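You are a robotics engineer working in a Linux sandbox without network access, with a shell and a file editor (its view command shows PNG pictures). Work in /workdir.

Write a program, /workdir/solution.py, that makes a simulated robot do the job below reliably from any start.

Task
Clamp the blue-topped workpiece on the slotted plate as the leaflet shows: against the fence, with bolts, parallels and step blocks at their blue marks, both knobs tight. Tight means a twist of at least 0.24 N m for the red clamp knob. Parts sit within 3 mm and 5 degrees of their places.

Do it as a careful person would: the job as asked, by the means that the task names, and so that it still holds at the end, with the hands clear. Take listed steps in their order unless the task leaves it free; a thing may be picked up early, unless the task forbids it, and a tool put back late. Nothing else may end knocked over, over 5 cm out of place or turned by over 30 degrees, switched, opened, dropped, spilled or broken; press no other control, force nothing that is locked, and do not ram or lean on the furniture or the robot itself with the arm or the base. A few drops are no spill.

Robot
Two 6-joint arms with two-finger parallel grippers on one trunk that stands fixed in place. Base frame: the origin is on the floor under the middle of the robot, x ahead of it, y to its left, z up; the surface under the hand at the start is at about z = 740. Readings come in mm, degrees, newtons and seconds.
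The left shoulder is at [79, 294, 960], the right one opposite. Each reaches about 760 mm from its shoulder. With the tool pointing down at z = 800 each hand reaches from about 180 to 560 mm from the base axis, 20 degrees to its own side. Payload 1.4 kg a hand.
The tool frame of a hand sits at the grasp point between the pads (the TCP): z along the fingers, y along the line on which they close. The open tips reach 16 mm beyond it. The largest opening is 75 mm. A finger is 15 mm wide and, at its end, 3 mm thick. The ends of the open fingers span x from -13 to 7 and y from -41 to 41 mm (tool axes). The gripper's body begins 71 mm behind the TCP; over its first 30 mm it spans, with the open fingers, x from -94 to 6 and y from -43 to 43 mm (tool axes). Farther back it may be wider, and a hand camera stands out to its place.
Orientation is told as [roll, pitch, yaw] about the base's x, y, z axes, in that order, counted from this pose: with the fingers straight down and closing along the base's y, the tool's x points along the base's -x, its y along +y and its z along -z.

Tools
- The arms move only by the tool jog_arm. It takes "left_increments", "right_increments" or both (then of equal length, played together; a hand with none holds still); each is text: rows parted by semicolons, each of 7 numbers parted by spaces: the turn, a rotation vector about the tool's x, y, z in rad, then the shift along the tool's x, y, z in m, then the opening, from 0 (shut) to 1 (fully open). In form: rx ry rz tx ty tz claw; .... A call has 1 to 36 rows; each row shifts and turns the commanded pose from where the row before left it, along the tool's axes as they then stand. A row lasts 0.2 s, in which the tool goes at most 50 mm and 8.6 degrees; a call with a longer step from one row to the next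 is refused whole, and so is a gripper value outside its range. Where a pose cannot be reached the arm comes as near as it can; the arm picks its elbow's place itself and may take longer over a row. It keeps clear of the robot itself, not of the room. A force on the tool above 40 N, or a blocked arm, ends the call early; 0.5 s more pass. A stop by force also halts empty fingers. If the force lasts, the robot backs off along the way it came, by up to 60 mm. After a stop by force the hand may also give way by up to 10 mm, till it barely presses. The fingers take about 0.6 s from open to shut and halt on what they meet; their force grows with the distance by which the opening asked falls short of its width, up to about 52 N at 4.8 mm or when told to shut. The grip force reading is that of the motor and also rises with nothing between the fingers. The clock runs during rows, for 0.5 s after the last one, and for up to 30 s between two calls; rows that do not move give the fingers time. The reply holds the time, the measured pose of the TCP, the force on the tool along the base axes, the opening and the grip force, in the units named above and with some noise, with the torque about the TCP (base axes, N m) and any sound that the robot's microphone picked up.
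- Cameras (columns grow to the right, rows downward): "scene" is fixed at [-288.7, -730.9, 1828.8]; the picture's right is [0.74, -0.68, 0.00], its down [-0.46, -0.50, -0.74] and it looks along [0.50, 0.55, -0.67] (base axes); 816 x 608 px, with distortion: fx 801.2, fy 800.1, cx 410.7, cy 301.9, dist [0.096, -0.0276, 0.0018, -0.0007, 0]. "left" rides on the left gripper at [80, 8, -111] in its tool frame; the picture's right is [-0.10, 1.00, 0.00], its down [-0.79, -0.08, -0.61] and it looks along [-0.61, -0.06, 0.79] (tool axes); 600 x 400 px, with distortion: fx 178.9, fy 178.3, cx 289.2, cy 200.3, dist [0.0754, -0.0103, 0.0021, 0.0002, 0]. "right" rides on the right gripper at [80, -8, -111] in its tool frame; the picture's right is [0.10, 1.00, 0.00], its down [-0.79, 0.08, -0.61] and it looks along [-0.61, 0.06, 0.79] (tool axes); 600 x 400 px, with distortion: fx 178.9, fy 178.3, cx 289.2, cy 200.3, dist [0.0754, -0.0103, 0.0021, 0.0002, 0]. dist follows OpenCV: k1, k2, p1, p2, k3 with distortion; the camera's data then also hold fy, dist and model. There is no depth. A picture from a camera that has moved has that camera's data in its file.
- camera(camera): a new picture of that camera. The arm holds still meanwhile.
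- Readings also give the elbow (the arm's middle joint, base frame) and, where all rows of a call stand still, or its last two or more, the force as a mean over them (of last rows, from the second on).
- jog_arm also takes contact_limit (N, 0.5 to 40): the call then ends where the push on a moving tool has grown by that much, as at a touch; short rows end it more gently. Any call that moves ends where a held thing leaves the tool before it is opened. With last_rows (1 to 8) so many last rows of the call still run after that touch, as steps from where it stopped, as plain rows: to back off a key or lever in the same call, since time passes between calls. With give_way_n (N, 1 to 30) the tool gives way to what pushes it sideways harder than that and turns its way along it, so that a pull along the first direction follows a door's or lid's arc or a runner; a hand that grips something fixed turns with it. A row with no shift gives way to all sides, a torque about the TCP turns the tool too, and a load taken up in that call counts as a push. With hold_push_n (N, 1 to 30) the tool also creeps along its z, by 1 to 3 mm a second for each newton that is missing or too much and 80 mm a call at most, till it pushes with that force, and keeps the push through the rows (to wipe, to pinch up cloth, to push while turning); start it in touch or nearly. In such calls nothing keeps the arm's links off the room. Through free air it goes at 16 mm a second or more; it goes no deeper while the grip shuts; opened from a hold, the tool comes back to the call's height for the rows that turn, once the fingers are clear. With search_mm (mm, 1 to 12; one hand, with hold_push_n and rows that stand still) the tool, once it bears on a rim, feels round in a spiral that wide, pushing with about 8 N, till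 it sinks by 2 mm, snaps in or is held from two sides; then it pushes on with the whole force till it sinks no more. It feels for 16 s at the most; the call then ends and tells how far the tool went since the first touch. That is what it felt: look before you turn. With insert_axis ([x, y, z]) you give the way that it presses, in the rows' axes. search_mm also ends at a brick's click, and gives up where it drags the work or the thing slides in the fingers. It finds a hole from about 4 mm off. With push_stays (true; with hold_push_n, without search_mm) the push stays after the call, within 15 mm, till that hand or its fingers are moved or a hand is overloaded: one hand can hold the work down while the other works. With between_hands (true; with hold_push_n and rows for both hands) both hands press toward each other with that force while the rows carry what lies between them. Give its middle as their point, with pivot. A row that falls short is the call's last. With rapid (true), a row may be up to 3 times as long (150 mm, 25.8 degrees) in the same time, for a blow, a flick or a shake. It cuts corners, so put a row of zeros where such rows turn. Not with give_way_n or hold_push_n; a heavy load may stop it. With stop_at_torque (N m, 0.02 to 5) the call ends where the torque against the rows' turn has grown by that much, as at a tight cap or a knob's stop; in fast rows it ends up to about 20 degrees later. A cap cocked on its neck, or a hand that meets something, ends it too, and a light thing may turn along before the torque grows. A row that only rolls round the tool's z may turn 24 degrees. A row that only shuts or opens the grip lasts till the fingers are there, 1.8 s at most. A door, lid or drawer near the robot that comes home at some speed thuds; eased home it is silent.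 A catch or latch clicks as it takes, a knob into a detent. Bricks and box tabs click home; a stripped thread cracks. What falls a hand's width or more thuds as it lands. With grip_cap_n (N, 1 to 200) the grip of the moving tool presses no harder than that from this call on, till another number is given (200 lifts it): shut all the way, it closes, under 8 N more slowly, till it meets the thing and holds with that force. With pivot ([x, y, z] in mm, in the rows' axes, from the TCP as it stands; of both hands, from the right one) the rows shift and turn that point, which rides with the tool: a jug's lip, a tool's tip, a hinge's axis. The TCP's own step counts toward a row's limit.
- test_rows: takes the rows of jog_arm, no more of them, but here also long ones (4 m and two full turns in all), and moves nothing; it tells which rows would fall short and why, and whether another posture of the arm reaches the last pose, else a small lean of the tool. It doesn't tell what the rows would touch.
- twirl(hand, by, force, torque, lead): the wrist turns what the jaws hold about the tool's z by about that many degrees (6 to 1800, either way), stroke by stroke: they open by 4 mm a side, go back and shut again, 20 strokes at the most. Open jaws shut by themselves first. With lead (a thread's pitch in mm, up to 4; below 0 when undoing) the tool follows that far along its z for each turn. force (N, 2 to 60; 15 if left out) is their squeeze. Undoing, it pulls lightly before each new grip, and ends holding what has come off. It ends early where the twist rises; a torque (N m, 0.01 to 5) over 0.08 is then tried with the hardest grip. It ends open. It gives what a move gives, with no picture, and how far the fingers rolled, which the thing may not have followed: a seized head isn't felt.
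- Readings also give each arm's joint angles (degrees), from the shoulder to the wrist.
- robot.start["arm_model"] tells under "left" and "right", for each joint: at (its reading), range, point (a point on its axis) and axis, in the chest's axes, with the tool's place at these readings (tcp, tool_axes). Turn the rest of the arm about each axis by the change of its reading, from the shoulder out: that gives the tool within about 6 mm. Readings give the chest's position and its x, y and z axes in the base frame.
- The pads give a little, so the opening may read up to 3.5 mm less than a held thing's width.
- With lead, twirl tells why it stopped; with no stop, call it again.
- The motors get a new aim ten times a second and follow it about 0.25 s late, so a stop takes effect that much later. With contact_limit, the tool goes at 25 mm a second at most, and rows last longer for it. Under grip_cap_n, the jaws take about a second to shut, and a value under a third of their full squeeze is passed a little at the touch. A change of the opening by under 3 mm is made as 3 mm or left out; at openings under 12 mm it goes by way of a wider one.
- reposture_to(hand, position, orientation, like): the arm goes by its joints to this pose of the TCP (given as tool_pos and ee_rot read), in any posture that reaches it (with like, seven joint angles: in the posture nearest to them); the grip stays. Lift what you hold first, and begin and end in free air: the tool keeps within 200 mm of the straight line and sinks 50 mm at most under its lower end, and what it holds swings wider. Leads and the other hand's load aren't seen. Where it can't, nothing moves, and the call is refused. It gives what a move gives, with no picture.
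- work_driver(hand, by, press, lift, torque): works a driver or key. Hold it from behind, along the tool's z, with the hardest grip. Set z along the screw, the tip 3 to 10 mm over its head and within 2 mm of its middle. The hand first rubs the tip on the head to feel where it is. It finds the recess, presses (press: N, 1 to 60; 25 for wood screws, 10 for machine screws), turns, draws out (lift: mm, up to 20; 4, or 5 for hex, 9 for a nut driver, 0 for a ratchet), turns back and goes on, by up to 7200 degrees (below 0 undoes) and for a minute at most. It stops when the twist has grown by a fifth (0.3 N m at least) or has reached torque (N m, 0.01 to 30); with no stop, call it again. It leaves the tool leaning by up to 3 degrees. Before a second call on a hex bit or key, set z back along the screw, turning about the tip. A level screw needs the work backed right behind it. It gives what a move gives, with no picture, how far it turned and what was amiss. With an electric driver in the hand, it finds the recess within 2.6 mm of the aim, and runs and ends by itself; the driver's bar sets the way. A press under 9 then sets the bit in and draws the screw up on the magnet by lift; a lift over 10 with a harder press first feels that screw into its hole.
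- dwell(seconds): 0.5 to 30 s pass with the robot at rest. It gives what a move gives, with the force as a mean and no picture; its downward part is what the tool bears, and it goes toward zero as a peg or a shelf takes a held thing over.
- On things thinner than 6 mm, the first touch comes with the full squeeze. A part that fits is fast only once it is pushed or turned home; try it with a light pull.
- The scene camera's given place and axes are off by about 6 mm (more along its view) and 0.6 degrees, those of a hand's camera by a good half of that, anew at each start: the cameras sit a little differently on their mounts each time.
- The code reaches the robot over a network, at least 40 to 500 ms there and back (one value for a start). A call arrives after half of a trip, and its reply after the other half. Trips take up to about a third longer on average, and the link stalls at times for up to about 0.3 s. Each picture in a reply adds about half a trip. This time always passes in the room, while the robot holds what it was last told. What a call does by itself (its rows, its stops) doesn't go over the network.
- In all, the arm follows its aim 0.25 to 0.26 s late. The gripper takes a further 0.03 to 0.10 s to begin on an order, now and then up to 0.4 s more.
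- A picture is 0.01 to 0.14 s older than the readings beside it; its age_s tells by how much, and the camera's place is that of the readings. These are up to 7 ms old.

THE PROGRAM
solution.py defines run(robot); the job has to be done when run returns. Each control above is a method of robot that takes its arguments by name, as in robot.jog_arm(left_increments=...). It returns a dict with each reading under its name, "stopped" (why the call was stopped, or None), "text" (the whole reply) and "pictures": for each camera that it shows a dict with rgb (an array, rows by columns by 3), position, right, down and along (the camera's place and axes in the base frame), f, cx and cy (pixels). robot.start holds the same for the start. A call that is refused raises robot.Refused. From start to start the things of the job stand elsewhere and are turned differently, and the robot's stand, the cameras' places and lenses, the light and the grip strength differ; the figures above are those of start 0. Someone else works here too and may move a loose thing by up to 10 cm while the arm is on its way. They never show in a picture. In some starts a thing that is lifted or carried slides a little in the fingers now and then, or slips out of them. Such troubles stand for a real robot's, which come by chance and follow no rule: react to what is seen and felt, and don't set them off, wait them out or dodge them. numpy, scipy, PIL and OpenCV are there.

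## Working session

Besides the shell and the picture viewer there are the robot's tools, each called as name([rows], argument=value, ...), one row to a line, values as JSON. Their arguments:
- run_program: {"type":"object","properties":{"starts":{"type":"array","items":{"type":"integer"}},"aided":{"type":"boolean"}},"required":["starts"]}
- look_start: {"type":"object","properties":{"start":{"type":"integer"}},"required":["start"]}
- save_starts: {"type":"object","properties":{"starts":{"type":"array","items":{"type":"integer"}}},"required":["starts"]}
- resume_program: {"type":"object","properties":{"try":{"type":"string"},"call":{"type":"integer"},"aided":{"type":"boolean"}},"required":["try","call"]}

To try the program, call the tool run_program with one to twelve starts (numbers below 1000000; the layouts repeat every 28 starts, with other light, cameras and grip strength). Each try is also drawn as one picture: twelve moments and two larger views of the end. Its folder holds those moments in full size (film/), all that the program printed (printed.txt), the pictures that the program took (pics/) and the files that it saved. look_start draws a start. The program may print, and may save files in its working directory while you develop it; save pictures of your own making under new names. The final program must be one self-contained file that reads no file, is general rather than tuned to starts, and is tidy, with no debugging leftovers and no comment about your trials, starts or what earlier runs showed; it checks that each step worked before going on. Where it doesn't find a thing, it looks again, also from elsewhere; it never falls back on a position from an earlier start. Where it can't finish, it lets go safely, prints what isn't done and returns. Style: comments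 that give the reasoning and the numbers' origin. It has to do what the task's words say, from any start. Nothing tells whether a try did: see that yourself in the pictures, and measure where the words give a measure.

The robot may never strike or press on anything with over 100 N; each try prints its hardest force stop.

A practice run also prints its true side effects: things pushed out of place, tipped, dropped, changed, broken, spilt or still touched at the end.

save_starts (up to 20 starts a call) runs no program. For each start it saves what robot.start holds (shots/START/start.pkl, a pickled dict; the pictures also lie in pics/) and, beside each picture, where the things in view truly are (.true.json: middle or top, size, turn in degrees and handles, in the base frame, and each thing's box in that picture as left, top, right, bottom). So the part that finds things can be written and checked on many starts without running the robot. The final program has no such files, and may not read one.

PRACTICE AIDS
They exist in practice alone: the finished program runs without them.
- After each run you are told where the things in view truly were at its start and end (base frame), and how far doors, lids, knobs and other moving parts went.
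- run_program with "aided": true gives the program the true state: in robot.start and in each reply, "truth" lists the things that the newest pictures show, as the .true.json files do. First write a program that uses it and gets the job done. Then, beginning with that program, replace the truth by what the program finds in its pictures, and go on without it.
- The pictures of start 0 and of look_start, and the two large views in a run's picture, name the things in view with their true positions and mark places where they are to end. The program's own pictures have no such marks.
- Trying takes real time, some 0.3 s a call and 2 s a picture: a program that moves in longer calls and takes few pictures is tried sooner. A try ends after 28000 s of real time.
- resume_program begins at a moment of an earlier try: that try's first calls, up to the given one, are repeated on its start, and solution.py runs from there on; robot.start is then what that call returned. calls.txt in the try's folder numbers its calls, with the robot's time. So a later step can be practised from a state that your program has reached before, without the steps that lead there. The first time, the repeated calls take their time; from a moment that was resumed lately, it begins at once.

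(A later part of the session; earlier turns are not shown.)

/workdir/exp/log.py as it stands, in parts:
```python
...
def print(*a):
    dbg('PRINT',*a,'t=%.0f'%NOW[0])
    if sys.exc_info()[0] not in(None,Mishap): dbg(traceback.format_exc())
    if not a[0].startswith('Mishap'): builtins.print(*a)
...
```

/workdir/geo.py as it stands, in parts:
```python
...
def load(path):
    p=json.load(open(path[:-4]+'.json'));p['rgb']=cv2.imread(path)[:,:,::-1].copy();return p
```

run_program(starts=[196,197,198,199,201,203,204,206,209,213,215,223], aided=true)

```text
start 196: the program ran to its end; ended at 2431 s after 1436 calls; force stops 0; side effects: none; picture: runs/050_start196/film.png
truly, at the start (base frame, mm): stop fence middle [513.0, -128.0, 759.0], turned -157.0 degrees; blue-topped workpiece middle [262.0, 321.0, 750.0], turned 96.0 degrees; slot bolt middle [532.0, -226.0, 787.0], turned -93.0 degrees; short parallel middle [271.0, 242.0, 748.0], turned 72.0 degrees; tall step block middle [543.0, 124.0, 762.0], turned 83.0 degrees; strap clamp middle [409.0, 266.0, 745.0], turned -82.0 degrees; thick washer middle [382.0, -218.0, 759.0], turned -93.0 degrees; slot bolt middle [529.0, -294.0, 787.0], turned -93.0 degrees; short parallel middle [352.0, 281.0, 748.0], turned -173.0 degrees; tall step block middle [645.0, 345.0, 762.0], turned -131.0 degrees; strap clamp middle [538.0, 216.0, 745.0], turned -94.0 degrees; thick washer middle [379.0, -286.0, 759.0], turned -93.0 degrees; red clamp knob middle [253.0, -9.0, 750.0], turned -31.0 degrees; red clamp knob middle [317.0, -272.0, 758.0], turned 178.0 degrees; clamping kit board middle [421.0, -254.0, 752.0], turned -93.0 degrees; bearing cap middle [330.0, -355.0, 746.0], turned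 0.0 degrees
truly, at the end (base frame, mm): stop fence middle [432.0, 40.0, 779.0], turned -90.0 degrees; blue-topped workpiece middle [399.0, 39.0, 796.0], turned 90.0 degrees; slot bolt middle [400.0, 83.0, 796.0], turned -95.0 degrees; short parallel middle [387.0, 19.0, 778.0], turned 90.0 degrees; tall step block middle [400.0, -39.0, 792.0], turned -89.0 degrees; strap clamp middle [400.0, 94.0, 811.0], turned 90.0 degrees; thick washer middle [400.0, -4.0, 818.0], turned 122.0 degrees; slot bolt middle [400.0, -3.0, 796.0], turned -95.0 degrees; short parallel middle [387.0, 59.0, 778.0], turned -90.0 degrees; tall step block middle [400.0, 118.0, 792.0], turned 90.0 degrees; strap clamp middle [400.0, -16.0, 811.0], turned -90.0 degrees; thick washer middle [400.0, 83.0, 818.0], turned 112.0 degrees; red clamp knob middle [400.0, -3.0, 830.0], turned -82.0 degrees; red clamp knob middle [400.0, 83.0, 830.0], turned 41.0 degrees; short gib strip middle [273.0, -486.0, 751.0], turned 0.0 degrees; long gib strip middle [323.0, -498.0, 751.0], turned 0.0 degrees
The workpiece is clamped.

start 197: the program ran to its end; ended at 2691 s after 1585 calls; force stops 0; side effects: none; picture: runs/050_start197/film.png
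truly, at the start (base frame, mm): stop fence middle [597.0, -270.0, 759.0], turned 64.0 degrees; blue-topped workpiece middle [293.0, 365.0, 750.0], turned -88.0 degrees; slot bolt middle [586.0, -125.0, 787.0], turned -91.0 degrees; short parallel middle [381.0, 279.0, 748.0], turned -87.0 degrees; tall step block middle [669.0, 317.0, 762.0], turned -158.0 degrees; strap clamp middle [586.0, 256.0, 745.0], turned -54.0 degrees; thick washer middle [436.0, -122.0, 759.0], turned -91.0 degrees; slot bolt middle [585.0, -193.0, 787.0], turned -91.0 degrees; short parallel middle [401.0, 372.0, 748.0], turned -160.0 degrees; tall step block middle [672.0, 385.0, 762.0], turned 18.0 degrees; strap clamp middle [606.0, 342.0, 745.0], turned -91.0 degrees; thick washer middle [435.0, -190.0, 759.0], turned -91.0 degrees; red clamp knob middle [291.0, -142.0, 750.0], turned -163.0 degrees; red clamp knob middle [296.0, -272.0, 750.0], turned 35.0 degrees; clamping kit board middle [475.0, -157.0, 752.0], turned -91.0 degrees; bearing cap middle [380.0, -305.0, 746.0], turned 0.0 degrees
truly, at the end (base frame, mm): stop fence middle [482.0, 90.0, 779.0], turned 89.0 degrees; blue-topped workpiece middle [450.0, 88.0, 796.0], turned 89.0 degrees; slot bolt middle [450.0, 133.0, 796.0], turned -95.0 degrees; short parallel middle [437.0, 69.0, 778.0], turned -89.0 degrees; tall step block middle [450.0, 12.0, 792.0], turned -90.0 degrees; strap clamp middle [450.0, 35.0, 811.0], turned -90.0 degrees; thick washer middle [450.0, 48.0, 818.0], turned 121.0 degrees; slot bolt middle [450.0, 48.0, 796.0], turned -95.0 degrees; short parallel middle [438.0, 109.0, 778.0], turned -89.0 degrees; tall step block middle [450.0, 168.0, 792.0], turned 89.0 degrees; strap clamp middle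 [451.0, 143.0, 811.0], turned 91.0 degrees; thick washer middle [451.0, 133.0, 818.0], turned -53.0 degrees; red clamp knob middle [450.0, 48.0, 830.0], turned 96.0 degrees; red clamp knob middle [450.0, 132.0, 830.0], turned -136.0 degrees; short gib strip middle [323.0, -436.0, 751.0], turned 0.0 degrees; long gib strip middle [373.0, -448.0, 751.0], turned 0.0 degrees
The workpiece is clamped.

start 198: the program ran to its end; ended at 2097 s after 1471 calls; force stops 0; side effects: none; picture: runs/050_start198/film.png
truly, at the start (base frame, mm): stop fence middle [494.0, -191.0, 769.0], turned -97.0 degrees; blue-topped workpiece middle [299.0, 210.0, 750.0], turned -100.0 degrees; slot bolt middle [567.0, -158.0, 787.0], turned -74.0 degrees; short parallel middle [378.0, 260.0, 748.0], turned -23.0 degrees; tall step block middle [597.0, 235.0, 762.0], turned -172.0 degrees; strap clamp middle [489.0, 231.0, 745.0], turned 179.0 degrees; thick washer middle [422.0, -198.0, 759.0], turned -74.0 degrees; slot bolt middle [585.0, -223.0, 787.0], turned -74.0 degrees; short parallel middle [483.0, 313.0, 748.0], turned 91.0 degrees; tall step block middle [649.0, 330.0, 762.0], turned -121.0 degrees; strap clamp middle [570.0, 319.0, 745.0], turned -136.0 degrees; thick washer middle [440.0, -264.0, 759.0], turned -74.0 degrees; red clamp knob middle [339.0, -68.0, 750.0], turned 119.0 degrees; red clamp knob middle [386.0, -243.0, 758.0], turned 121.0 degrees; short gib strip middle [323.0, -486.0, 751.0], turned 0.0 degrees; long gib strip middle [373.0, -498.0, 751.0], turned 0.0 degrees
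truly, at the end (base frame, mm): stop fence middle [482.0, 40.0, 779.0], turned -90.0 degrees; blue-topped workpiece middle [450.0, 39.0, 796.0], turned -90.0 degrees; slot bolt middle [450.0, 84.0, 796.0], turned -95.0 degrees; short parallel middle [438.0, 20.0, 778.0], turned -90.0 degrees; tall step block middle [451.0, -39.0, 792.0], turned -90.0 degrees; strap clamp middle [450.0, -15.0, 811.0], turned -90.0 degrees; thick washer middle [450.0, -3.0, 818.0], turned -74.0 degrees; slot bolt middle [450.0, -3.0, 796.0], turned -95.0 degrees; short parallel middle [439.0, 60.0, 778.0], turned 91.0 degrees; tall step block middle [450.0, 118.0, 792.0], turned 90.0 degrees; strap clamp middle [450.0, 92.0, 811.0], turned 89.0 degrees; thick washer middle [450.0, 84.0, 818.0], turned -15.0 degrees; red clamp knob middle [450.0, -2.0, 830.0], turned 177.0 degrees; red clamp knob middle [450.0, 84.0, 830.0], turned 57.0 degrees; short gib strip middle [323.0, -486.0, 751.0], turned 0.0 degrees; long gib strip middle [373.0, -498.0, 751.0], turned 0.0 degrees
The workpiece is clamped.

start 199: the program ran to its end; ended at 2342 s after 1562 calls; force stops 0; side effects: none; picture: runs/050_start199/film.png
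truly, at the start (base frame, mm): stop fence middle [531.0, -80.0, 759.0], turned 153.0 degrees; blue-topped workpiece middle [262.0, 272.0, 750.0], turned -30.0 degrees; slot bolt middle [517.0, -248.0, 787.0], turned -86.0 degrees; short parallel middle [275.0, 88.0, 748.0], turned -17.0 degrees; tall step block middle [497.0, 155.0, 762.0], turned 91.0 degrees; strap clamp middle [429.0, 250.0, 745.0], turned -95.0 degrees; thick washer middle [367.0, -257.0, 759.0], turned -86.0 degrees; slot bolt middle [521.0, -316.0, 787.0], turned -86.0 degrees; short parallel middle [353.0, 219.0, 748.0], turned -7.0 degrees; tall step block middle [645.0, 259.0, 762.0], turned -64.0 degrees; strap clamp middle [578.0, 231.0, 745.0], turned -60.0 degrees; thick washer middle [371.0, -325.0, 759.0], turned -86.0 degrees; red clamp knob middle [292.0, -193.0, 750.0], turned -67.0 degrees; red clamp knob middle [223.0, -346.0, 750.0], turned -57.0 degrees; clamping kit board middle [409.0, -288.0, 752.0], turned -86.0 degrees; knurled bowl nut middle [285.0, 665.0, 755.0], turned 0.0 degrees
truly, at the end (base frame, mm): stop fence middle [432.0, -10.0, 779.0], turned -91.0 degrees; blue-topped workpiece middle [400.0, -11.0, 796.0], turned -90.0 degrees; slot bolt middle [400.0, 32.0, 796.0], turned -95.0 degrees; short parallel middle [389.0, -30.0, 778.0], turned -90.0 degrees; tall step block middle [400.0, -88.0, 792.0], turned -91.0 degrees; strap clamp middle [400.0, -65.0, 811.0], turned -91.0 degrees; thick washer middle [401.0, -54.0, 818.0], turned 19.0 degrees; slot bolt middle [400.0, -53.0, 796.0], turned -95.0 degrees; short parallel middle [388.0, 10.0, 778.0], turned 90.0 degrees; tall step block middle [400.0, 68.0, 792.0], turned 91.0 degrees; strap clamp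 middle [400.0, 44.0, 811.0], turned 90.0 degrees; thick washer middle [400.0, 32.0, 818.0], turned 57.0 degrees; red clamp knob middle [400.0, -53.0, 830.0], turned 132.0 degrees; red clamp knob middle [400.0, 32.0, 830.0], turned 84.0 degrees; short gib strip middle [273.0, -536.0, 751.0], turned 0.0 degrees; bearing cap middle [330.0, -405.0, 746.0], turned 0.0 degrees
The workpiece is clamped.

start 201: the program ran to its end; ended at 3103 s after 1748 calls; force stops 0; side effects: none; picture: runs/050_start201/film.png
truly, at the start (base frame, mm): stop fence middle [550.0, -355.0, 759.0], turned 161.0 degrees; blue-topped workpiece middle [354.0, 234.0, 750.0], turned 146.0 degrees; slot bolt middle [610.0, -238.0, 787.0], turned -90.0 degrees; short parallel middle [383.0, 123.0, 748.0], turned -63.0 degrees; tall step block middle [607.0, 135.0, 762.0], turned -7.0 degrees; strap clamp middle [537.0, 219.0, 745.0], turned -118.0 degrees; thick washer middle [460.0, -238.0, 759.0], turned -90.0 degrees; slot bolt middle [610.0, -306.0, 787.0], turned -90.0 degrees; short parallel middle [463.0, 219.0, 748.0], turned -20.0 degrees; tall step block middle [662.0, 191.0, 762.0], turned 60.0 degrees; strap clamp middle [602.0, 268.0, 745.0], turned -80.0 degrees; thick washer middle [460.0, -306.0, 759.0], turned -90.0 degrees; red clamp knob middle [358.0, -146.0, 750.0], turned -98.0 degrees; red clamp knob middle [378.0, -267.0, 758.0], turned 37.0 degrees; float bowl middle [260.0, 665.0, 766.0], turned 0.0 degrees; red sealing washer middle [330.0, 665.0, 758.0], turned 0.0 degrees
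truly, at the end (base frame, mm): stop fence middle [532.0, -10.0, 779.0], turned 90.0 degrees; blue-topped workpiece middle [500.0, -11.0, 796.0], turned 90.0 degrees; slot bolt middle [500.0, 32.0, 796.0], turned -95.0 degrees; short parallel middle [488.0, -30.0, 778.0], turned -90.0 degrees; tall step block middle [499.0, -89.0, 792.0], turned -89.0 degrees; strap clamp middle [500.0, -65.0, 811.0], turned -89.0 degrees; thick washer middle [500.0, -54.0, 818.0], turned -57.0 degrees; slot bolt middle [500.0, -54.0, 796.0], turned -95.0 degrees; short parallel middle [488.0, 9.0, 778.0], turned -90.0 degrees; tall step block middle [500.0, 68.0, 792.0], turned 88.0 degrees; strap clamp middle [500.0, 45.0, 811.0], turned 91.0 degrees; thick washer middle [500.0, 33.0, 818.0], turned -51.0 degrees; red clamp knob middle [500.0, -54.0, 830.0], turned 90.0 degrees; red clamp knob middle [500.0, 32.0, 830.0], turned 152.0 degrees; short gib strip middle [373.0, -536.0, 751.0], turned 0.0 degrees; float bowl middle [260.0, 665.0, 766.0], turned 0.0 degrees
The workpiece is clamped.

start 203: the program ran to its end; ended at 2204 s after 1506 calls; force stops 0; side effects: none; picture: runs/050_start203/film.png
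truly, at the start (base frame, mm): stop fence middle [455.0, -243.0, 767.0], turned 92.0 degrees; blue-topped workpiece middle [246.0, 243.0, 750.0], turned 174.0 degrees; slot bolt middle [510.0, -238.0, 787.0], turned -90.0 degrees; short parallel middle [317.0, 170.0, 748.0], turned -45.0 degrees; tall step block middle [584.0, 229.0, 762.0], turned -43.0 degrees; strap clamp middle [341.0, 316.0, 745.0], turned 37.0 degrees; thick washer middle [360.0, -238.0, 759.0], turned -90.0 degrees; slot bolt middle [510.0, -306.0, 787.0], turned -90.0 degrees; short parallel middle [350.0, 257.0, 748.0], turned -91.0 degrees; tall step block middle [579.0, 296.0, 762.0], turned 6.0 degrees; strap clamp middle [500.0, 218.0, 745.0], turned 113.0 degrees; thick washer middle [360.0, -306.0, 759.0], turned -90.0 degrees; red clamp knob middle [254.0, -113.0, 750.0], turned 171.0 degrees; red clamp knob middle [268.0, -348.0, 750.0], turned 118.0 degrees; short gib strip middle [273.0, -536.0, 751.0], turned 0.0 degrees; long gib strip middle [323.0, -548.0, 751.0], turned 0.0 degrees
truly, at the end (base frame, mm): stop fence middle [432.0, -10.0, 779.0], turned 89.0 degrees; blue-topped workpiece middle [399.0, -12.0, 796.0], turned 90.0 degrees; slot bolt middle [400.0, 34.0, 796.0], turned -95.0 degrees; short parallel middle [387.0, -29.0, 778.0], turned -90.0 degrees; tall step block middle [401.0, -89.0, 792.0], turned -90.0 degrees; strap clamp middle [399.0, 44.0, 811.0], turned 90.0 degrees; thick washer middle [399.0, -52.0, 818.0], turned -93.0 degrees; slot bolt middle [400.0, -53.0, 796.0], turned -95.0 degrees; short parallel middle [388.0, 9.0, 778.0], turned -89.0 degrees; tall step block middle [400.0, 68.0, 792.0], turned 89.0 degrees; strap clamp middle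 [400.0, -65.0, 811.0], turned -89.0 degrees; thick washer middle [399.0, 34.0, 818.0], turned 32.0 degrees; red clamp knob middle [400.0, -53.0, 830.0], turned -69.0 degrees; red clamp knob middle [400.0, 34.0, 830.0], turned -85.0 degrees; short gib strip middle [273.0, -536.0, 751.0], turned 0.0 degrees; long gib strip middle [323.0, -548.0, 751.0], turned 0.0 degrees
The workpiece is clamped.

start 204: the program ran to its end; ended at 2264 s after 1472 calls; force stops 0; side effects: none; picture: runs/050_start204/film.png
truly, at the start (base frame, mm): stop fence middle [511.0, -93.0, 759.0], turned 176.0 degrees; blue-topped workpiece middle [306.0, 373.0, 750.0], turned -167.0 degrees; slot bolt middle [568.0, -176.0, 787.0], turned -97.0 degrees; short parallel middle [349.0, 242.0, 748.0], turned -92.0 degrees; tall step block middle [574.0, 247.0, 762.0], turned -73.0 degrees; strap clamp middle [458.0, 356.0, 745.0], turned -81.0 degrees; thick washer middle [419.0, -159.0, 759.0], turned -97.0 degrees; slot bolt middle [560.0, -244.0, 787.0], turned -97.0 degrees; short parallel middle [372.0, 299.0, 748.0], turned -123.0 degrees; tall step block middle [600.0, 315.0, 762.0], turned -91.0 degrees; strap clamp middle [515.0, 322.0, 745.0], turned -80.0 degrees; thick washer middle [411.0, -227.0, 759.0], turned -97.0 degrees; red clamp knob middle [304.0, -91.0, 750.0], turned 152.0 degrees; red clamp knob middle [311.0, -196.0, 758.0], turned 94.0 degrees; short gib strip middle [323.0, -436.0, 751.0], turned 0.0 degrees; long gib strip middle [373.0, -448.0, 751.0], turned 0.0 degrees
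truly, at the end (base frame, mm): stop fence middle [482.0, 90.0, 779.0], turned -90.0 degrees; blue-topped workpiece middle [450.0, 89.0, 796.0], turned 90.0 degrees; slot bolt middle [450.0, 133.0, 796.0], turned -95.0 degrees; short parallel middle [438.0, 69.0, 778.0], turned -89.0 degrees; tall step block middle [450.0, 11.0, 792.0], turned -90.0 degrees; strap clamp middle [450.0, 144.0, 811.0], turned 90.0 degrees; thick washer middle [450.0, 47.0, 818.0], turned 77.0 degrees; slot bolt middle [450.0, 48.0, 796.0], turned -95.0 degrees; short parallel middle [439.0, 110.0, 778.0], turned -90.0 degrees; tall step block middle [451.0, 168.0, 792.0], turned 90.0 degrees; strap clamp middle [450.0, 34.0, 811.0], turned -89.0 degrees; thick washer middle [450.0, 133.0, 818.0], turned -49.0 degrees; red clamp knob middle [450.0, 48.0, 830.0], turned 45.0 degrees; red clamp knob middle [450.0, 133.0, 830.0], turned 10.0 degrees; short gib strip middle [323.0, -436.0, 751.0], turned 0.0 degrees; long gib strip middle [373.0, -448.0, 751.0], turned 0.0 degrees
The workpiece is clamped.

start 206: the program ran to its end; ended at 2089 s after 1427 calls; force stops 0; side effects: none; picture: runs/050_start206/film.png
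truly, at the start (base frame, mm): stop fence middle [477.0, -211.0, 767.0], turned -24.0 degrees; blue-topped workpiece middle [321.0, 348.0, 750.0], turned -125.0 degrees; slot bolt middle [560.0, -138.0, 787.0], turned -90.0 degrees; short parallel middle [305.0, 250.0, 748.0], turned -58.0 degrees; tall step block middle [579.0, 207.0, 762.0], turned -149.0 degrees; strap clamp middle [498.0, 352.0, 745.0], turned -82.0 degrees; thick washer middle [410.0, -138.0, 759.0], turned -90.0 degrees; slot bolt middle [560.0, -206.0, 787.0], turned -90.0 degrees; short parallel middle [411.0, 372.0, 748.0], turned 105.0 degrees; tall step block middle [593.0, 329.0, 762.0], turned 180.0 degrees; strap clamp middle [543.0, 343.0, 745.0], turned -90.0 degrees; thick washer middle [410.0, -206.0, 759.0], turned -90.0 degrees; red clamp knob middle [307.0, -10.0, 750.0], turned 123.0 degrees; red clamp knob middle [307.0, -279.0, 750.0], turned -137.0 degrees; short gib strip middle [323.0, -436.0, 751.0], turned 0.0 degrees; long gib strip middle [373.0, -448.0, 751.0], turned 0.0 degrees
truly, at the end (base frame, mm): stop fence middle [482.0, 90.0, 779.0], turned 90.0 degrees; blue-topped workpiece middle [450.0, 88.0, 796.0], turned 90.0 degrees; slot bolt middle [450.0, 134.0, 796.0], turned -95.0 degrees; short parallel middle [439.0, 70.0, 778.0], turned -89.0 degrees; tall step block middle [451.0, 11.0, 792.0], turned -88.0 degrees; strap clamp middle [450.0, 35.0, 811.0], turned -89.0 degrees; thick washer middle [450.0, 47.0, 818.0], turned -32.0 degrees; slot bolt middle [450.0, 48.0, 796.0], turned -95.0 degrees; short parallel middle [439.0, 110.0, 778.0], turned 90.0 degrees; tall step block middle [450.0, 168.0, 792.0], turned 90.0 degrees; strap clamp middle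 [450.0, 143.0, 811.0], turned 89.0 degrees; thick washer middle [450.0, 134.0, 818.0], turned -118.0 degrees; red clamp knob middle [450.0, 48.0, 830.0], turned 41.0 degrees; red clamp knob middle [450.0, 134.0, 830.0], turned -113.0 degrees; short gib strip middle [323.0, -436.0, 751.0], turned 0.0 degrees; long gib strip middle [373.0, -448.0, 751.0], turned 0.0 degrees
The workpiece is clamped.

start 209: the program ran to its end; ended at 2726 s after 1456 calls; force stops 0; side effects: none; picture: runs/050_start209/film.png
truly, at the start (base frame, mm): stop fence middle [462.0, -245.0, 767.0], turned -6.0 degrees; blue-topped workpiece middle [265.0, 211.0, 750.0], turned -73.0 degrees; slot bolt middle [532.0, -243.0, 787.0], turned -85.0 degrees; short parallel middle [382.0, 161.0, 748.0], turned -40.0 degrees; tall step block middle [531.0, -21.0, 762.0], turned -160.0 degrees; strap clamp middle [449.0, 145.0, 745.0], turned 93.0 degrees; thick washer middle [383.0, -257.0, 759.0], turned -85.0 degrees; slot bolt middle [538.0, -311.0, 787.0], turned -85.0 degrees; short parallel middle [354.0, 230.0, 748.0], turned -64.0 degrees; tall step block middle [545.0, 240.0, 762.0], turned -87.0 degrees; strap clamp middle [604.0, 216.0, 745.0], turned -73.0 degrees; thick washer middle [389.0, -324.0, 759.0], turned -85.0 degrees; red clamp knob middle [230.0, -239.0, 750.0], turned -121.0 degrees; red clamp knob middle [269.0, -401.0, 750.0], turned 75.0 degrees; clamping kit board middle [426.0, -287.0, 752.0], turned -85.0 degrees; bearing cap middle [330.0, -455.0, 746.0], turned 0.0 degrees
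truly, at the end (base frame, mm): stop fence middle [432.0, -60.0, 779.0], turned -91.0 degrees; blue-topped workpiece middle [400.0, -61.0, 796.0], turned -91.0 degrees; slot bolt middle [400.0, -17.0, 796.0], turned -95.0 degrees; short parallel middle [388.0, -81.0, 778.0], turned -89.0 degrees; tall step block middle [400.0, -138.0, 792.0], turned -91.0 degrees; strap clamp middle [400.0, -114.0, 811.0], turned -90.0 degrees; thick washer middle [399.0, -103.0, 818.0], turned -72.0 degrees; slot bolt middle [400.0, -103.0, 796.0], turned -95.0 degrees; short parallel middle [389.0, -41.0, 778.0], turned -90.0 degrees; tall step block middle [400.0, 18.0, 792.0], turned 90.0 degrees; strap clamp middle [400.0, -7.0, 811.0], turned 89.0 degrees; thick washer middle [400.0, -17.0, 818.0], turned -176.0 degrees; red clamp knob middle [400.0, -103.0, 830.0], turned 3.0 degrees; red clamp knob middle [400.0, -17.0, 830.0], turned -93.0 degrees; bearing cap middle [330.0, -455.0, 746.0], turned 0.0 degrees; short gib strip middle [273.0, -586.0, 751.0], turned 0.0 degrees
The workpiece is clamped.

start 213: the program ran to its end; ended at 2374 s after 1564 calls; force stops 0; side effects: none; picture: runs/050_start213/film.png
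truly, at the start (base frame, mm): stop fence middle [546.0, -182.0, 759.0], turned 86.0 degrees; blue-topped workpiece middle [306.0, 124.0, 750.0], turned 10.0 degrees; slot bolt middle [583.0, -266.0, 787.0], turned -95.0 degrees; short parallel middle [451.0, 229.0, 748.0], turned -148.0 degrees; tall step block middle [586.0, 177.0, 762.0], turned 176.0 degrees; strap clamp middle [349.0, 231.0, 745.0], turned 126.0 degrees; thick washer middle [434.0, -254.0, 759.0], turned -95.0 degrees; slot bolt middle [578.0, -334.0, 787.0], turned -95.0 degrees; short parallel middle [467.0, 318.0, 748.0], turned 15.0 degrees; tall step block middle [671.0, 249.0, 762.0], turned -150.0 degrees; strap clamp middle [557.0, 103.0, 745.0], turned -87.0 degrees; thick washer middle [428.0, -321.0, 759.0], turned -95.0 degrees; red clamp knob middle [280.0, -128.0, 750.0], turned -82.0 degrees; red clamp knob middle [346.0, -339.0, 758.0], turned 70.0 degrees; short gib strip middle [323.0, -536.0, 751.0], turned 0.0 degrees; long gib strip middle [373.0, -548.0, 751.0], turned 0.0 degrees
truly, at the end (base frame, mm): stop fence middle [482.0, -10.0, 779.0], turned 90.0 degrees; blue-topped workpiece middle [450.0, -11.0, 796.0], turned -90.0 degrees; slot bolt middle [450.0, 34.0, 796.0], turned -95.0 degrees; short parallel middle [438.0, -31.0, 778.0], turned -90.0 degrees; tall step block middle [450.0, -88.0, 792.0], turned -90.0 degrees; strap clamp middle [450.0, 44.0, 811.0], turned 91.0 degrees; thick washer middle [449.0, -52.0, 818.0], turned 108.0 degrees; slot bolt middle [450.0, -52.0, 796.0], turned -95.0 degrees; short parallel middle [437.0, 10.0, 778.0], turned 90.0 degrees; tall step block middle [450.0, 68.0, 792.0], turned 90.0 degrees; strap clamp middle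 [450.0, -64.0, 811.0], turned -90.0 degrees; thick washer middle [450.0, 33.0, 818.0], turned -73.0 degrees; red clamp knob middle [450.0, -51.0, 830.0], turned 104.0 degrees; red clamp knob middle [450.0, 33.0, 830.0], turned -27.0 degrees; short gib strip middle [323.0, -536.0, 751.0], turned 0.0 degrees; long gib strip middle [373.0, -548.0, 751.0], turned 0.0 degrees
The workpiece is clamped.

start 215: the program ran to its end; ended at 1462 s after 777 calls; force stops 0; side effects: none; picture: runs/050_start215/film.png
truly, at the start (base frame, mm): stop fence middle [492.0, -201.0, 751.0], turned 66.0 degrees; blue-topped workpiece middle [314.0, 171.0, 750.0], turned -21.0 degrees; slot bolt middle [583.0, -247.0, 787.0], turned -84.0 degrees; short parallel middle [396.0, 239.0, 748.0], turned 27.0 degrees; tall step block middle [607.0, 75.0, 762.0], turned -82.0 degrees; strap clamp middle [495.0, 254.0, 745.0], turned -92.0 degrees; thick washer middle [434.0, -263.0, 759.0], turned -84.0 degrees; slot bolt middle [590.0, -315.0, 787.0], turned -84.0 degrees; short parallel middle [319.0, 323.0, 748.0], turned 81.0 degrees; tall step block middle [717.0, 246.0, 762.0], turned 30.0 degrees; strap clamp middle [567.0, 234.0, 745.0], turned -101.0 degrees; thick washer middle [441.0, -330.0, 759.0], turned -84.0 degrees; red clamp knob middle [256.0, -270.0, 750.0], turned -158.0 degrees; red clamp knob middle [384.0, -302.0, 758.0], turned -168.0 degrees; short gib strip middle [323.0, -536.0, 751.0], turned 0.0 degrees; long gib strip middle [373.0, -548.0, 751.0], turned 0.0 degrees
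truly, at the end (base frame, mm): stop fence middle [482.0, -10.0, 779.0], turned 90.0 degrees; blue-topped workpiece middle [450.0, -11.0, 796.0], turned -90.0 degrees; slot bolt middle [450.0, 34.0, 795.0], turned -91.0 degrees; short parallel middle [438.0, -30.0, 778.0], turned 90.0 degrees; tall step block middle [450.0, -89.0, 792.0], turned -90.0 degrees; strap clamp middle [495.0, 254.0, 745.0], turned -92.0 degrees; thick washer middle [434.0, -263.0, 759.0], turned -84.0 degrees; slot bolt middle [450.0, -52.0, 795.0], turned -89.0 degrees; short parallel middle [437.0, 10.0, 778.0], turned -90.0 degrees; tall step block middle [759.0, 212.0, 762.0], turned 0.0 degrees; strap clamp middle [567.0, 234.0, 745.0], turned -101.0 degrees; thick washer middle [441.0, -330.0, 759.0], turned -84.0 degrees; red clamp knob middle [256.0, -270.0, 750.0], turned -158.0 degrees; red clamp knob middle [383.0, -302.0, 758.0], turned -168.0 degrees; short gib strip middle [323.0, -536.0, 751.0], turned 0.0 degrees; long gib strip middle [373.0, -548.0, 751.0], turned 0.0 degrees
Stopping: a step block could not be put in its place.
Not done: step block not placed, strap not placed, strap not placed, washer not placed, washer not placed, knob not placed, knob not placed.

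start 223: the program ran to its end; ended at 2295 s after 1490 calls; force stops 0; side effects: none; picture: runs/050_start223/film.png
truly, at the start (base frame, mm): stop fence middle [485.0, -267.0, 759.0], turned 89.0 degrees; blue-topped workpiece middle [265.0, 219.0, 750.0], turned 149.0 degrees; slot bolt middle [517.0, -349.0, 787.0], turned -84.0 degrees; short parallel middle [316.0, 111.0, 748.0], turned -7.0 degrees; tall step block middle [526.0, -20.0, 762.0], turned -39.0 degrees; strap clamp middle [432.0, 116.0, 745.0], turned 70.0 degrees; thick washer middle [368.0, -365.0, 759.0], turned -84.0 degrees; slot bolt middle [524.0, -417.0, 787.0], turned -84.0 degrees; short parallel middle [474.0, 193.0, 748.0], turned 82.0 degrees; tall step block middle [553.0, 227.0, 762.0], turned 91.0 degrees; strap clamp middle [494.0, 113.0, 745.0], turned -105.0 degrees; thick washer middle [375.0, -433.0, 759.0], turned -84.0 degrees; red clamp knob middle [268.0, -260.0, 750.0], turned -146.0 degrees; red clamp knob middle [238.0, -389.0, 750.0], turned -51.0 degrees; clamping kit board middle [411.0, -395.0, 752.0], turned -84.0 degrees; bearing cap middle [330.0, -505.0, 746.0], turned 0.0 degrees
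truly, at the end (base frame, mm): stop fence middle [432.0, -110.0, 779.0], turned 90.0 degrees; blue-topped workpiece middle [400.0, -111.0, 796.0], turned -90.0 degrees; short parallel middle [386.0, -130.0, 778.0], turned 91.0 degrees; tall step block middle [400.0, -188.0, 792.0], turned -90.0 degrees; strap clamp middle [400.0, -164.0, 811.0], turned -89.0 degrees; thick washer middle [399.0, -153.0, 818.0], turned 83.0 degrees; slot bolt middle [400.0, -153.0, 796.0], turned -95.0 degrees; short parallel middle [388.0, -90.0, 778.0], turned 90.0 degrees; tall step block middle [399.0, -31.0, 792.0], turned 91.0 degrees; strap clamp middle [401.0, -55.0, 811.0], turned 90.0 degrees; thick washer middle [401.0, -68.0, 818.0], turned 90.0 degrees; red clamp knob middle [400.0, -153.0, 830.0], turned 9.0 degrees; red clamp knob middle [400.0, -68.0, 830.0], turned -81.0 degrees; red sealing washer middle [230.0, 565.0, 758.0], turned 0.0 degrees; bearing cap middle [330.0, -505.0, 746.0], turned 0.0 degrees; knurled bowl nut middle [285.0, 565.0, 755.0], turned 0.0 degrees
The workpiece is clamped.
```

```bash
cd /workdir && export OMP_NUM_THREADS=1 && for r in runs/050_*; do echo $r; grep -E "^PRINT|^Traceback" $r/dbg.txt | cut -c1-130; done; python - <<'E'
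import pickle,glob
for r in sorted(glob.glob('runs/050_*'))[:4]:
    L=pickle.load(open(r+'/log.pkl','rb'))
    print([t for t in L['snaps'][-1]['truth'] if 'bolt' in t['name']])
E
```

```text
runs/050_start196
PRINT Mishap: the left arm was stopped (stopped in row 11 (left hand): the held thing left the tool; the commanded pose is now the
PRINT Mishap: a strap is 2.4 mm off its place. t=1059
PRINT The workpiece is clamped. t=2431
runs/050_start197
PRINT Mishap: a step block is not where it was expected. t=912
PRINT Mishap: a strap is 2.0 mm off its place. t=1353
PRINT The workpiece is clamped. t=2691
runs/050_start198
PRINT Mishap: a strap is not where it was expected. t=936
PRINT The workpiece is clamped. t=2097
runs/050_start199
PRINT Mishap: a parallel is 2.6 mm off its place. t=540
PRINT Mishap: a strap is 2.4 mm off its place. t=1046
PRINT The workpiece is clamped. t=2342
runs/050_start201
PRINT Mishap: a step block is 4.5 mm off its place. t=902
PRINT Mishap: a knob is 1.9 mm off its place. t=2196
PRINT The workpiece is clamped. t=3102
runs/050_start203
PRINT Mishap: a workpiece is not where it was expected. t=507
PRINT Mishap: a step block does not sit in the fingers as it should. t=701
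PRINT The workpiece is clamped. t=2204
runs/050_start204
PRINT Mishap: a step block is 3.7 mm off its place. t=736
PRINT Mishap: a step block is 2.5 mm off its place. t=918
PRINT The workpiece is clamped. t=2264
runs/050_start206
PRINT Mishap: a parallel is 2.5 mm off its place. t=580
PRINT Mishap: a parallel is 2.5 mm off its place. t=613
PRINT Mishap: a parallel is 2.6 mm off its place. t=647
PRINT The workpiece is clamped. t=2089
runs/050_start209
PRINT The workpiece is clamped. t=2726
runs/050_start213
PRINT Mishap: the left arm was stopped (stopped in row 10 (left hand): the held thing left the tool; the commanded pose is now the
PRINT Mishap: the left arm was stopped (stopped in row 5 (left hand): the held thing left the tool; the commanded pose is now the 
PRINT Mishap: the left arm was stopped (stopped in row 13 (left hand): the held thing left the tool; the commanded pose is now the
PRINT The workpiece is clamped. t=2374
runs/050_start215
PRINT Mishap: the left arm was stopped (stopped in row 8 (left hand): the held thing left the tool; the commanded pose is now the 
PRINT Mishap: the fingers missed a step block. t=1302
PRINT Mishap: neither arm has a way to take a step block as it is needed. t=1348
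PRINT Mishap: neither arm has a way to take a step block as it is needed. t=1360
PRINT Mishap: neither arm has a way to take a step block as it is needed. t=1373
PRINT Mishap: neither arm has a way to take a step block as it is needed. t=1385
PRINT Mishap: neither arm has a way to take a step block as it is needed. t=1398
PRINT Mishap: neither arm has a way to take a step block as it is needed. t=1410
PRINT Mishap: neither arm has a way to take a step block as it is needed. t=1423
PRINT Mishap: neither arm has a way to take a step block as it is needed. t=1436
PRINT Mishap: neither arm has a way to take a step block as it is needed. t=1448
PRINT Stopping: a step block could not be put in its place. t=1448
PRINT Not done: step block not placed, strap not placed, strap not placed, washer not placed, washer not placed, knob not placed, 
runs/050_start223
PRINT Mishap: the right arm was stopped (stopped in row 6 (right hand): the held thing left the tool; the commanded pose is now th
PRINT Mishap: a strap is not where it was expected. t=1047
PRINT The workpiece is clamped. t=2295
[{'name': 'slot bolt', 'centre': [400.0, 83.0, 796.0], 'size': [22.0, 17.0, 78.0], 'yaw': -95.0, 'tilt': 0, 'foot_top_z': [757.0, 835.0]}, {'name': 'slot bolt', 'centre': [400.0, -3.0, 796.0], 'size': [22.0, 17.0, 78.0], 'yaw': -95.0, 'tilt': 0, 'foot_top_z': [757.0, 835.0]}]
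[{'name': 'slot bolt', 'centre': [450.0, 133.0, 796.0], 'size': [22.0, 17.0, 78.0], 'yaw': -95.0, 'tilt': 0, 'foot_top_z': [757.0, 835.0]}, {'name': 'slot bolt', 'centre': [450.0, 48.0, 796.0], 'size': [22.0, 17.0, 78.0], 'yaw': -95.0, 'tilt': 0, 'foot_top_z': [757.0, 835.0]}]
[{'name': 'slot bolt', 'centre': [450.0, 84.0, 796.0], 'size': [22.0, 17.0, 78.0], 'yaw': -95.0, 'tilt': 0, 'foot_top_z': [757.0, 835.0]}, {'name': 'slot bolt', 'centre': [450.0, -3.0, 796.0], 'size': [22.0, 17.0, 78.0], 'yaw': -95.0, 'tilt': 0, 'foot_top_z': [757.0, 835.0]}]
[{'name': 'slot bolt', 'centre': [400.0, 32.0, 796.0], 'size': [22.0, 17.0, 78.0], 'yaw': -95.0, 'tilt': 0, 'foot_top_z': [757.0, 835.0]}, {'name': 'slot bolt', 'centre': [400.0, -53.0, 796.0], 'size': [22.0, 17.0, 78.0], 'yaw': -95.0, 'tilt': 0, 'foot_top_z': [757.0, 835.0]}]
```

```bash
cd /workdir && export OMP_NUM_THREADS=1 && python - <<'E'
import pickle,glob
for r in sorted(glob.glob('runs/050_*'))[:5]:
    L=pickle.load(open(r+'/log.pkl','rb'))
    out=[]
    for s in L['snaps'][-45:]:
        b=[t for t in s['truth'] or [] if 'bolt' in t['name']];k=[t for t in s['truth'] or [] if 'knob' in t['name']]
        out.append('/'.join('%d'%t['yaw'] for t in b)+':'+'/'.join('%d'%t['centre'][2] for t in k))
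    print(r,' '.join(out))
E
awk '/STEP step block 1/{f=1} f' runs/050_start215/dbg.txt | grep -vE "^     (load|grip|settle|sight)|^    snap|   wind" | cut -c1-220 | head -50
```

```text
runs/050_start196 -91/-95:831/758 -91/-95:830/758 -91/-93:830/758 -91/-94:830/758 -91/-95:830/758 -91/-95:830/758 -91/-95:830/758 -91/-95:830/758 -91/-95:830/758 -91/-95:830/758 -91/-95:830/758 -91/-95:830/758 -91/-95:830/758 -91/-95:830/758 -91/-95:830/803 -91/-95:830/861 -91/-95:830/850 -91/-95:830/848 -91/-95:830/847 -90/-95:830/836 -90/-95:830/836 -90/-95:830/836 -95/-95:830/836 -94/-95:830/836 -94/-95:830/835 -94/-95:830/835 -94/-95:830/834 -94/-95:830/834 -94/-95:830/833 -95/-95:830/833 -94/-95:830/832 -95/-95:830/832 -95/-95:830/831 -95/-95:830/831 -95/-95:830/830 -92/-95:830/830 -94/-95:830/830 -95/-95:830/830 -95/-95:830/830 -95/-95:830/830 -95/-95:830/830 -95/-95:830/830 -95/-95:830/830 -95/-95:830/830 -95/-95:830/830
runs/050_start197 -90/-94:831/750 -90/-94:830/750 -90/-92:830/750 -90/-94:830/750 -90/-95:830/750 -90/-95:830/750 -90/-95:830/750 -90/-95:830/750 -90/-95:830/750 -90/-95:830/750 -90/-95:830/750 -90/-95:830/750 -90/-95:830/750 -90/-95:830/750 -90/-95:830/804 -90/-95:830/861 -90/-95:830/847 -90/-95:830/845 -90/-95:830/846 -90/-95:830/836 -90/-95:830/836 -90/-95:830/836 -94/-95:830/836 -94/-95:830/836 -94/-95:830/835 -94/-95:830/835 -95/-95:830/834 -94/-95:830/834 -94/-95:830/833 -95/-95:830/833 -94/-95:830/832 -94/-95:830/832 -95/-95:830/831 -94/-95:830/831 -95/-95:830/830 -94/-95:830/830 -94/-95:830/830 -95/-95:830/830 -95/-95:830/830 -95/-95:830/830 -95/-95:830/830 -95/-95:830/830 -95/-95:830/830 -95/-95:830/830 -95/-95:830/830
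runs/050_start198 -90/-94:831/758 -90/-94:831/758 -90/-94:830/758 -90/-94:830/758 -90/-94:830/758 -90/-95:830/758 -90/-95:830/758 -90/-95:830/758 -90/-95:830/758 -90/-95:830/758 -90/-95:830/758 -90/-95:830/758 -90/-95:830/758 -90/-95:830/758 -90/-95:830/758 -90/-95:830/807 -90/-95:830/861 -90/-95:830/850 -90/-95:830/850 -90/-95:830/836 -90/-95:830/836 -90/-95:830/836 -94/-95:830/836 -94/-95:830/836 -95/-95:830/835 -94/-95:830/835 -94/-95:830/834 -94/-95:830/834 -94/-95:830/833 -94/-95:830/833 -95/-95:830/832 -95/-95:830/832 -94/-95:830/831 -94/-95:830/831 -95/-95:830/830 -92/-95:830/830 -94/-95:830/830 -95/-95:830/830 -95/-95:830/830 -95/-95:830/830 -95/-95:830/830 -95/-95:830/830 -95/-95:830/830 -95/-95:830/830 -95/-95:830/830
runs/050_start199 -90/-94:836/750 -90/-94:835/750 -90/-94:835/750 -90/-95:834/750 -90/-95:833/750 -90/-95:833/750 -90/-95:832/750 -90/-94:831/750 -90/-95:831/750 -90/-94:830/750 -90/-94:830/750 -90/-95:830/750 -90/-95:830/750 -90/-95:830/750 -90/-95:830/750 -90/-95:830/750 -90/-95:830/750 -90/-95:830/750 -90/-95:830/750 -90/-95:830/750 -90/-95:830/805 -90/-95:830/863 -90/-95:830/849 -90/-95:830/846 -89/-95:830/836 -89/-95:830/836 -89/-95:830/836 -94/-95:830/836 -94/-95:830/835 -95/-95:830/835 -95/-95:830/834 -94/-95:830/833 -95/-95:830/833 -94/-95:830/832 -94/-95:830/831 -94/-95:830/831 -94/-95:830/830 -93/-95:830/830 -95/-95:830/830 -95/-95:830/830 -95/-95:830/830 -95/-95:830/830 -95/-95:830/830 -95/-95:830/830 -95/-95:830/830
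runs/050_start201 -91/-95:830/758 -91/-95:830/758 -91/-95:830/758 -91/-95:830/758 -91/-95:830/758 -91/-95:830/758 -91/-95:830/800 -91/-95:830/857 -91/-95:830/848 -91/-95:830/847 -91/-95:830/847 -91/-95:830/836 -91/-95:830/836 -91/-95:830/836 -95/-95:830/836 -94/-95:830/836 -95/-95:830/836 -94/-95:830/835 -94/-95:830/835 -94/-95:830/835 -94/-95:830/834 -95/-95:830/834 -94/-95:830/834 -95/-95:830/833 -94/-95:830/833 -94/-95:830/833 -94/-95:830/832 -95/-95:830/832 -94/-95:830/832 -94/-95:830/831 -94/-95:830/831 -94/-95:830/831 -94/-95:830/831 -94/-95:830/830 -92/-95:830/830 -93/-95:830/830 -94/-95:830/830 -95/-95:830/830 -95/-95:830/830 -95/-95:830/830 -95/-95:830/830 -95/-95:830/830 -95/-95:830/830 -95/-95:830/830 -95/-95:830/830
STEP step block 1
   sightings step block [181, 182] 0.74+0.56 [268. 256.  -8.] | 0.71+0.23 [274. 259. -27.]
   sightings strap [181, 182] 0.57+0.28 [277. 260. -28.] | 0.48+0.29 [256. 256. -21.] | 0.32+0.15 [266. 268.   9.]
  inspect step block (267.3 256.0 -30.0 yaw 29.2 tilt 0.0) err [ 0.3 -0.   0.5] yaw -1 cpu 141
 pick step block left cost 10.1 w 27 tilt 53 q [ -3.  74.  46.  16.  57. -28.] hold [ 18.  -9.  33. -96. -96.  47.] to (0.0 78.2 0.0 yaw 90.0 tilt 0.0)
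   track step block (267.7 255.6 -30.1 yaw 29.6 tilt 0.0) moved [ 0.2 -0.5 -0.1  0.  -0.   0.4] err [ 0.7 -0.4  0.4] yaw -0
   track step block (267.9 255.5 -30.0 yaw 29.3 tilt 0.0) moved [ 0.1 -0.2  0.1  0.  -0.  -0.3] err [ 0.8 -0.5  0.5] yaw -1
PRINT Mishap: the fingers missed a step block. t=1302
   sightings step block [185, 186] 0.40+0.41 [314. 221. -21.] | 0.46+0.19 [290. 223.  -3.] | 0.43+0.22 [306. 223.  -6.] | -0.21+0.01 [268. 254.  -8.]
  inspect step block None  cpu 144
   sightings step block [187, 188] 0.43+0.38 [319. 220. -25.] | 0.42+0.22 [307. 223.  -6.] | 0.53+0.09 [280. 224. -17.] | -0.17+0.03 [267. 257. -10.]
  inspect step block None  cpu 145
   sightings step block [189, 190, 191] 0.44+0.65 [309. 222.  -7.] | 0.44+0.38 [313. 221. -24.] | 0.34+0.14 [300. 235. -15.] | 0.25+0.13 [115. 219.  -8.]
   sightings step block [192, 193] 0.40+0.52 [309. 222.  -8.] | 0.54+0.09 [310. 224. -24.] | 0.26+0.06 [296. 234. -17.]
   sightings strap [192, 193] 0.55+0.25 [320. 224. -24.] | 0.40+0.21 [303. 231. -14.]
  inspect step block (308.7 222.5 -30.0 yaw -0.5 tilt 0.1) err [-0.2  0.5  0.5] yaw -0 cpu 151
PRINT Mishap: neither arm has a way to take a step block as it is needed. t=1348
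   sightings step block [194, 195] 0.45+0.40 [310. 222.  -8.] | 0.49+0.08 [302. 226. -23.]
   sightings strap [194, 195] 0.45+0.17 [320. 224. -24.] | 0.18+0.07 [282. 238.   5.] | 0.36+0.06 [305. 218. -21.]
  inspect step block (308.7 222.2 -30.0 yaw -0.1 tilt 0.1) err [-0.3  0.2  0.5] yaw -0 cpu 155
PRINT Mishap: neither arm has a way to take a step block as it is needed. t=1360
   sightings step block [196, 197] 0.47+0.39 [309. 222.  -8.] | 0.53+0.12 [311. 222. -25.] | 0.00+0.00 [310. 207. -18.]
   sightings strap [196, 197] 0.48+0.19 [323. 219. -26.] | 0.41+0.10 [307. 221. -26.] | 0.29+0.08 [296. 230.   3.] | 0.25+0.14 [339. 217. -28.]
  inspect step block (308.6 222.1 -30.0 yaw -0.3 tilt 0.1) err [-0.5  0.1  0.5] yaw -0 cpu 159
PRINT Mishap: neither arm has a way to take a step block as it is needed. t=1373
   sightings step block [198, 199] 0.44+0.42 [310. 222.  -8.] | 0.49+0.08 [300. 224. -24.] | 0.00+0.00 [305. 209. -17.]
   sightings strap [198, 199] 0.44+0.20 [323. 219. -26.] | 0.37+0.09 [307. 221. -26.] | 0.20+0.04 [282. 231.   4.]
  inspect step block (308.9 222.2 -30.0 yaw -0.1 tilt 0.2) err [-0.1  0.1  0.5] yaw -0 cpu 163
PRINT Mishap: neither arm has a way to take a step block as it is needed. t=1385
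   sightings step block [200, 201] 0.41+0.36 [309. 222.  -8.] | 0.37+0.31 [315. 220. -23.] | 0.47+0.06 [300. 225. -24.] | 0.00+0.00 [299. 210. -18.]
   sightings strap [200, 201] 0.47+0.20 [325. 219. -28.] | 0.24+0.12 [308. 221. -27.] | 0.23+0.05 [287. 231.   7.] | 0.19+0.08 [297. 230. -19.]
  inspect step block (308.0 222.6 -29.9 yaw -0.4 tilt 0.2) err [-1.   0.5  0.6] yaw -0 cpu 166
PRINT Mishap: neither arm has a way to take a step block as it is needed. t=1398
   sightings step block [202, 203] 0.41+0.39 [309. 222.  -8.] | 0.48+0.12 [311. 222. -25.] | 0.00+0.00 [299. 213. -18.]
   sightings strap [202, 203] 0.39+0.10 [321. 227. -25.] | 0.26+0.07 [292. 231.   5.] | 0.20+0.07 [305. 229. -18.] | 0.48+0.20 [332. 217. -32.]
  inspect step block (308.7 222.3 -29.9 yaw -0.1 tilt 0.2) err [-0.3  0.2  0.6] yaw -0 cpu 170
PRINT Mishap: neither arm has a way to take a step block as it is needed. t=1410
   sightings step block [204, 205] 0.41+0.40 [309. 222.  -8.] | 0.50+0.10 [311. 222. -25.] | 0.42+0.04 [295. 229. -16.]
   sightings strap [204, 205] 0.47+0.23 [325. 219. -27.] | 0.34+0.10 [306. 221. -25.]
  inspect step block (308.4 222.4 -30.0 yaw -0.3 tilt 0.2) err [-0.6  0.3  0.5] yaw -0 cpu 174
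PRINT Mishap: neither arm has a way to take a step block as it is needed. t=1423
   sightings step block [206, 207] 0.41+0.45 [309. 222.  -8.] | 0.50+0.05 [292. 228. -20.] | 0.00+0.00 [296. 210.  -8.]
   sightings strap [206, 207] 0.47+0.23 [326. 219. -28.] | 0.41+0.10 [310. 225. -22.]
  inspect step block (309.0 222.5 -30.0 yaw -0.3 tilt 0.2) err [-0.   0.4  0.5] yaw -0 cpu 178
PRINT Mishap: neither arm has a way to take a step block as it is needed. t=1436
   sightings step block [208, 209] 0.38+0.40 [309. 222.  -8.] | 0.46+0.09 [310. 223. -25.] | 0.43+0.05 [293. 230. -17.]
   sightings strap [208, 209] 0.55+0.11 [326. 226. -28.] | 0.39+0.02 [310. 228. -27.]
  inspect step block (308.8 222.4 -30.0 yaw -0.3 tilt 0.2) err [-0.2  0.4  0.5] yaw -0 cpu 182
PRINT Mishap: neither arm has a way to take a step block as it is needed. t=1448
PRINT Stopping: a step block could not be put in its place. t=1448
```

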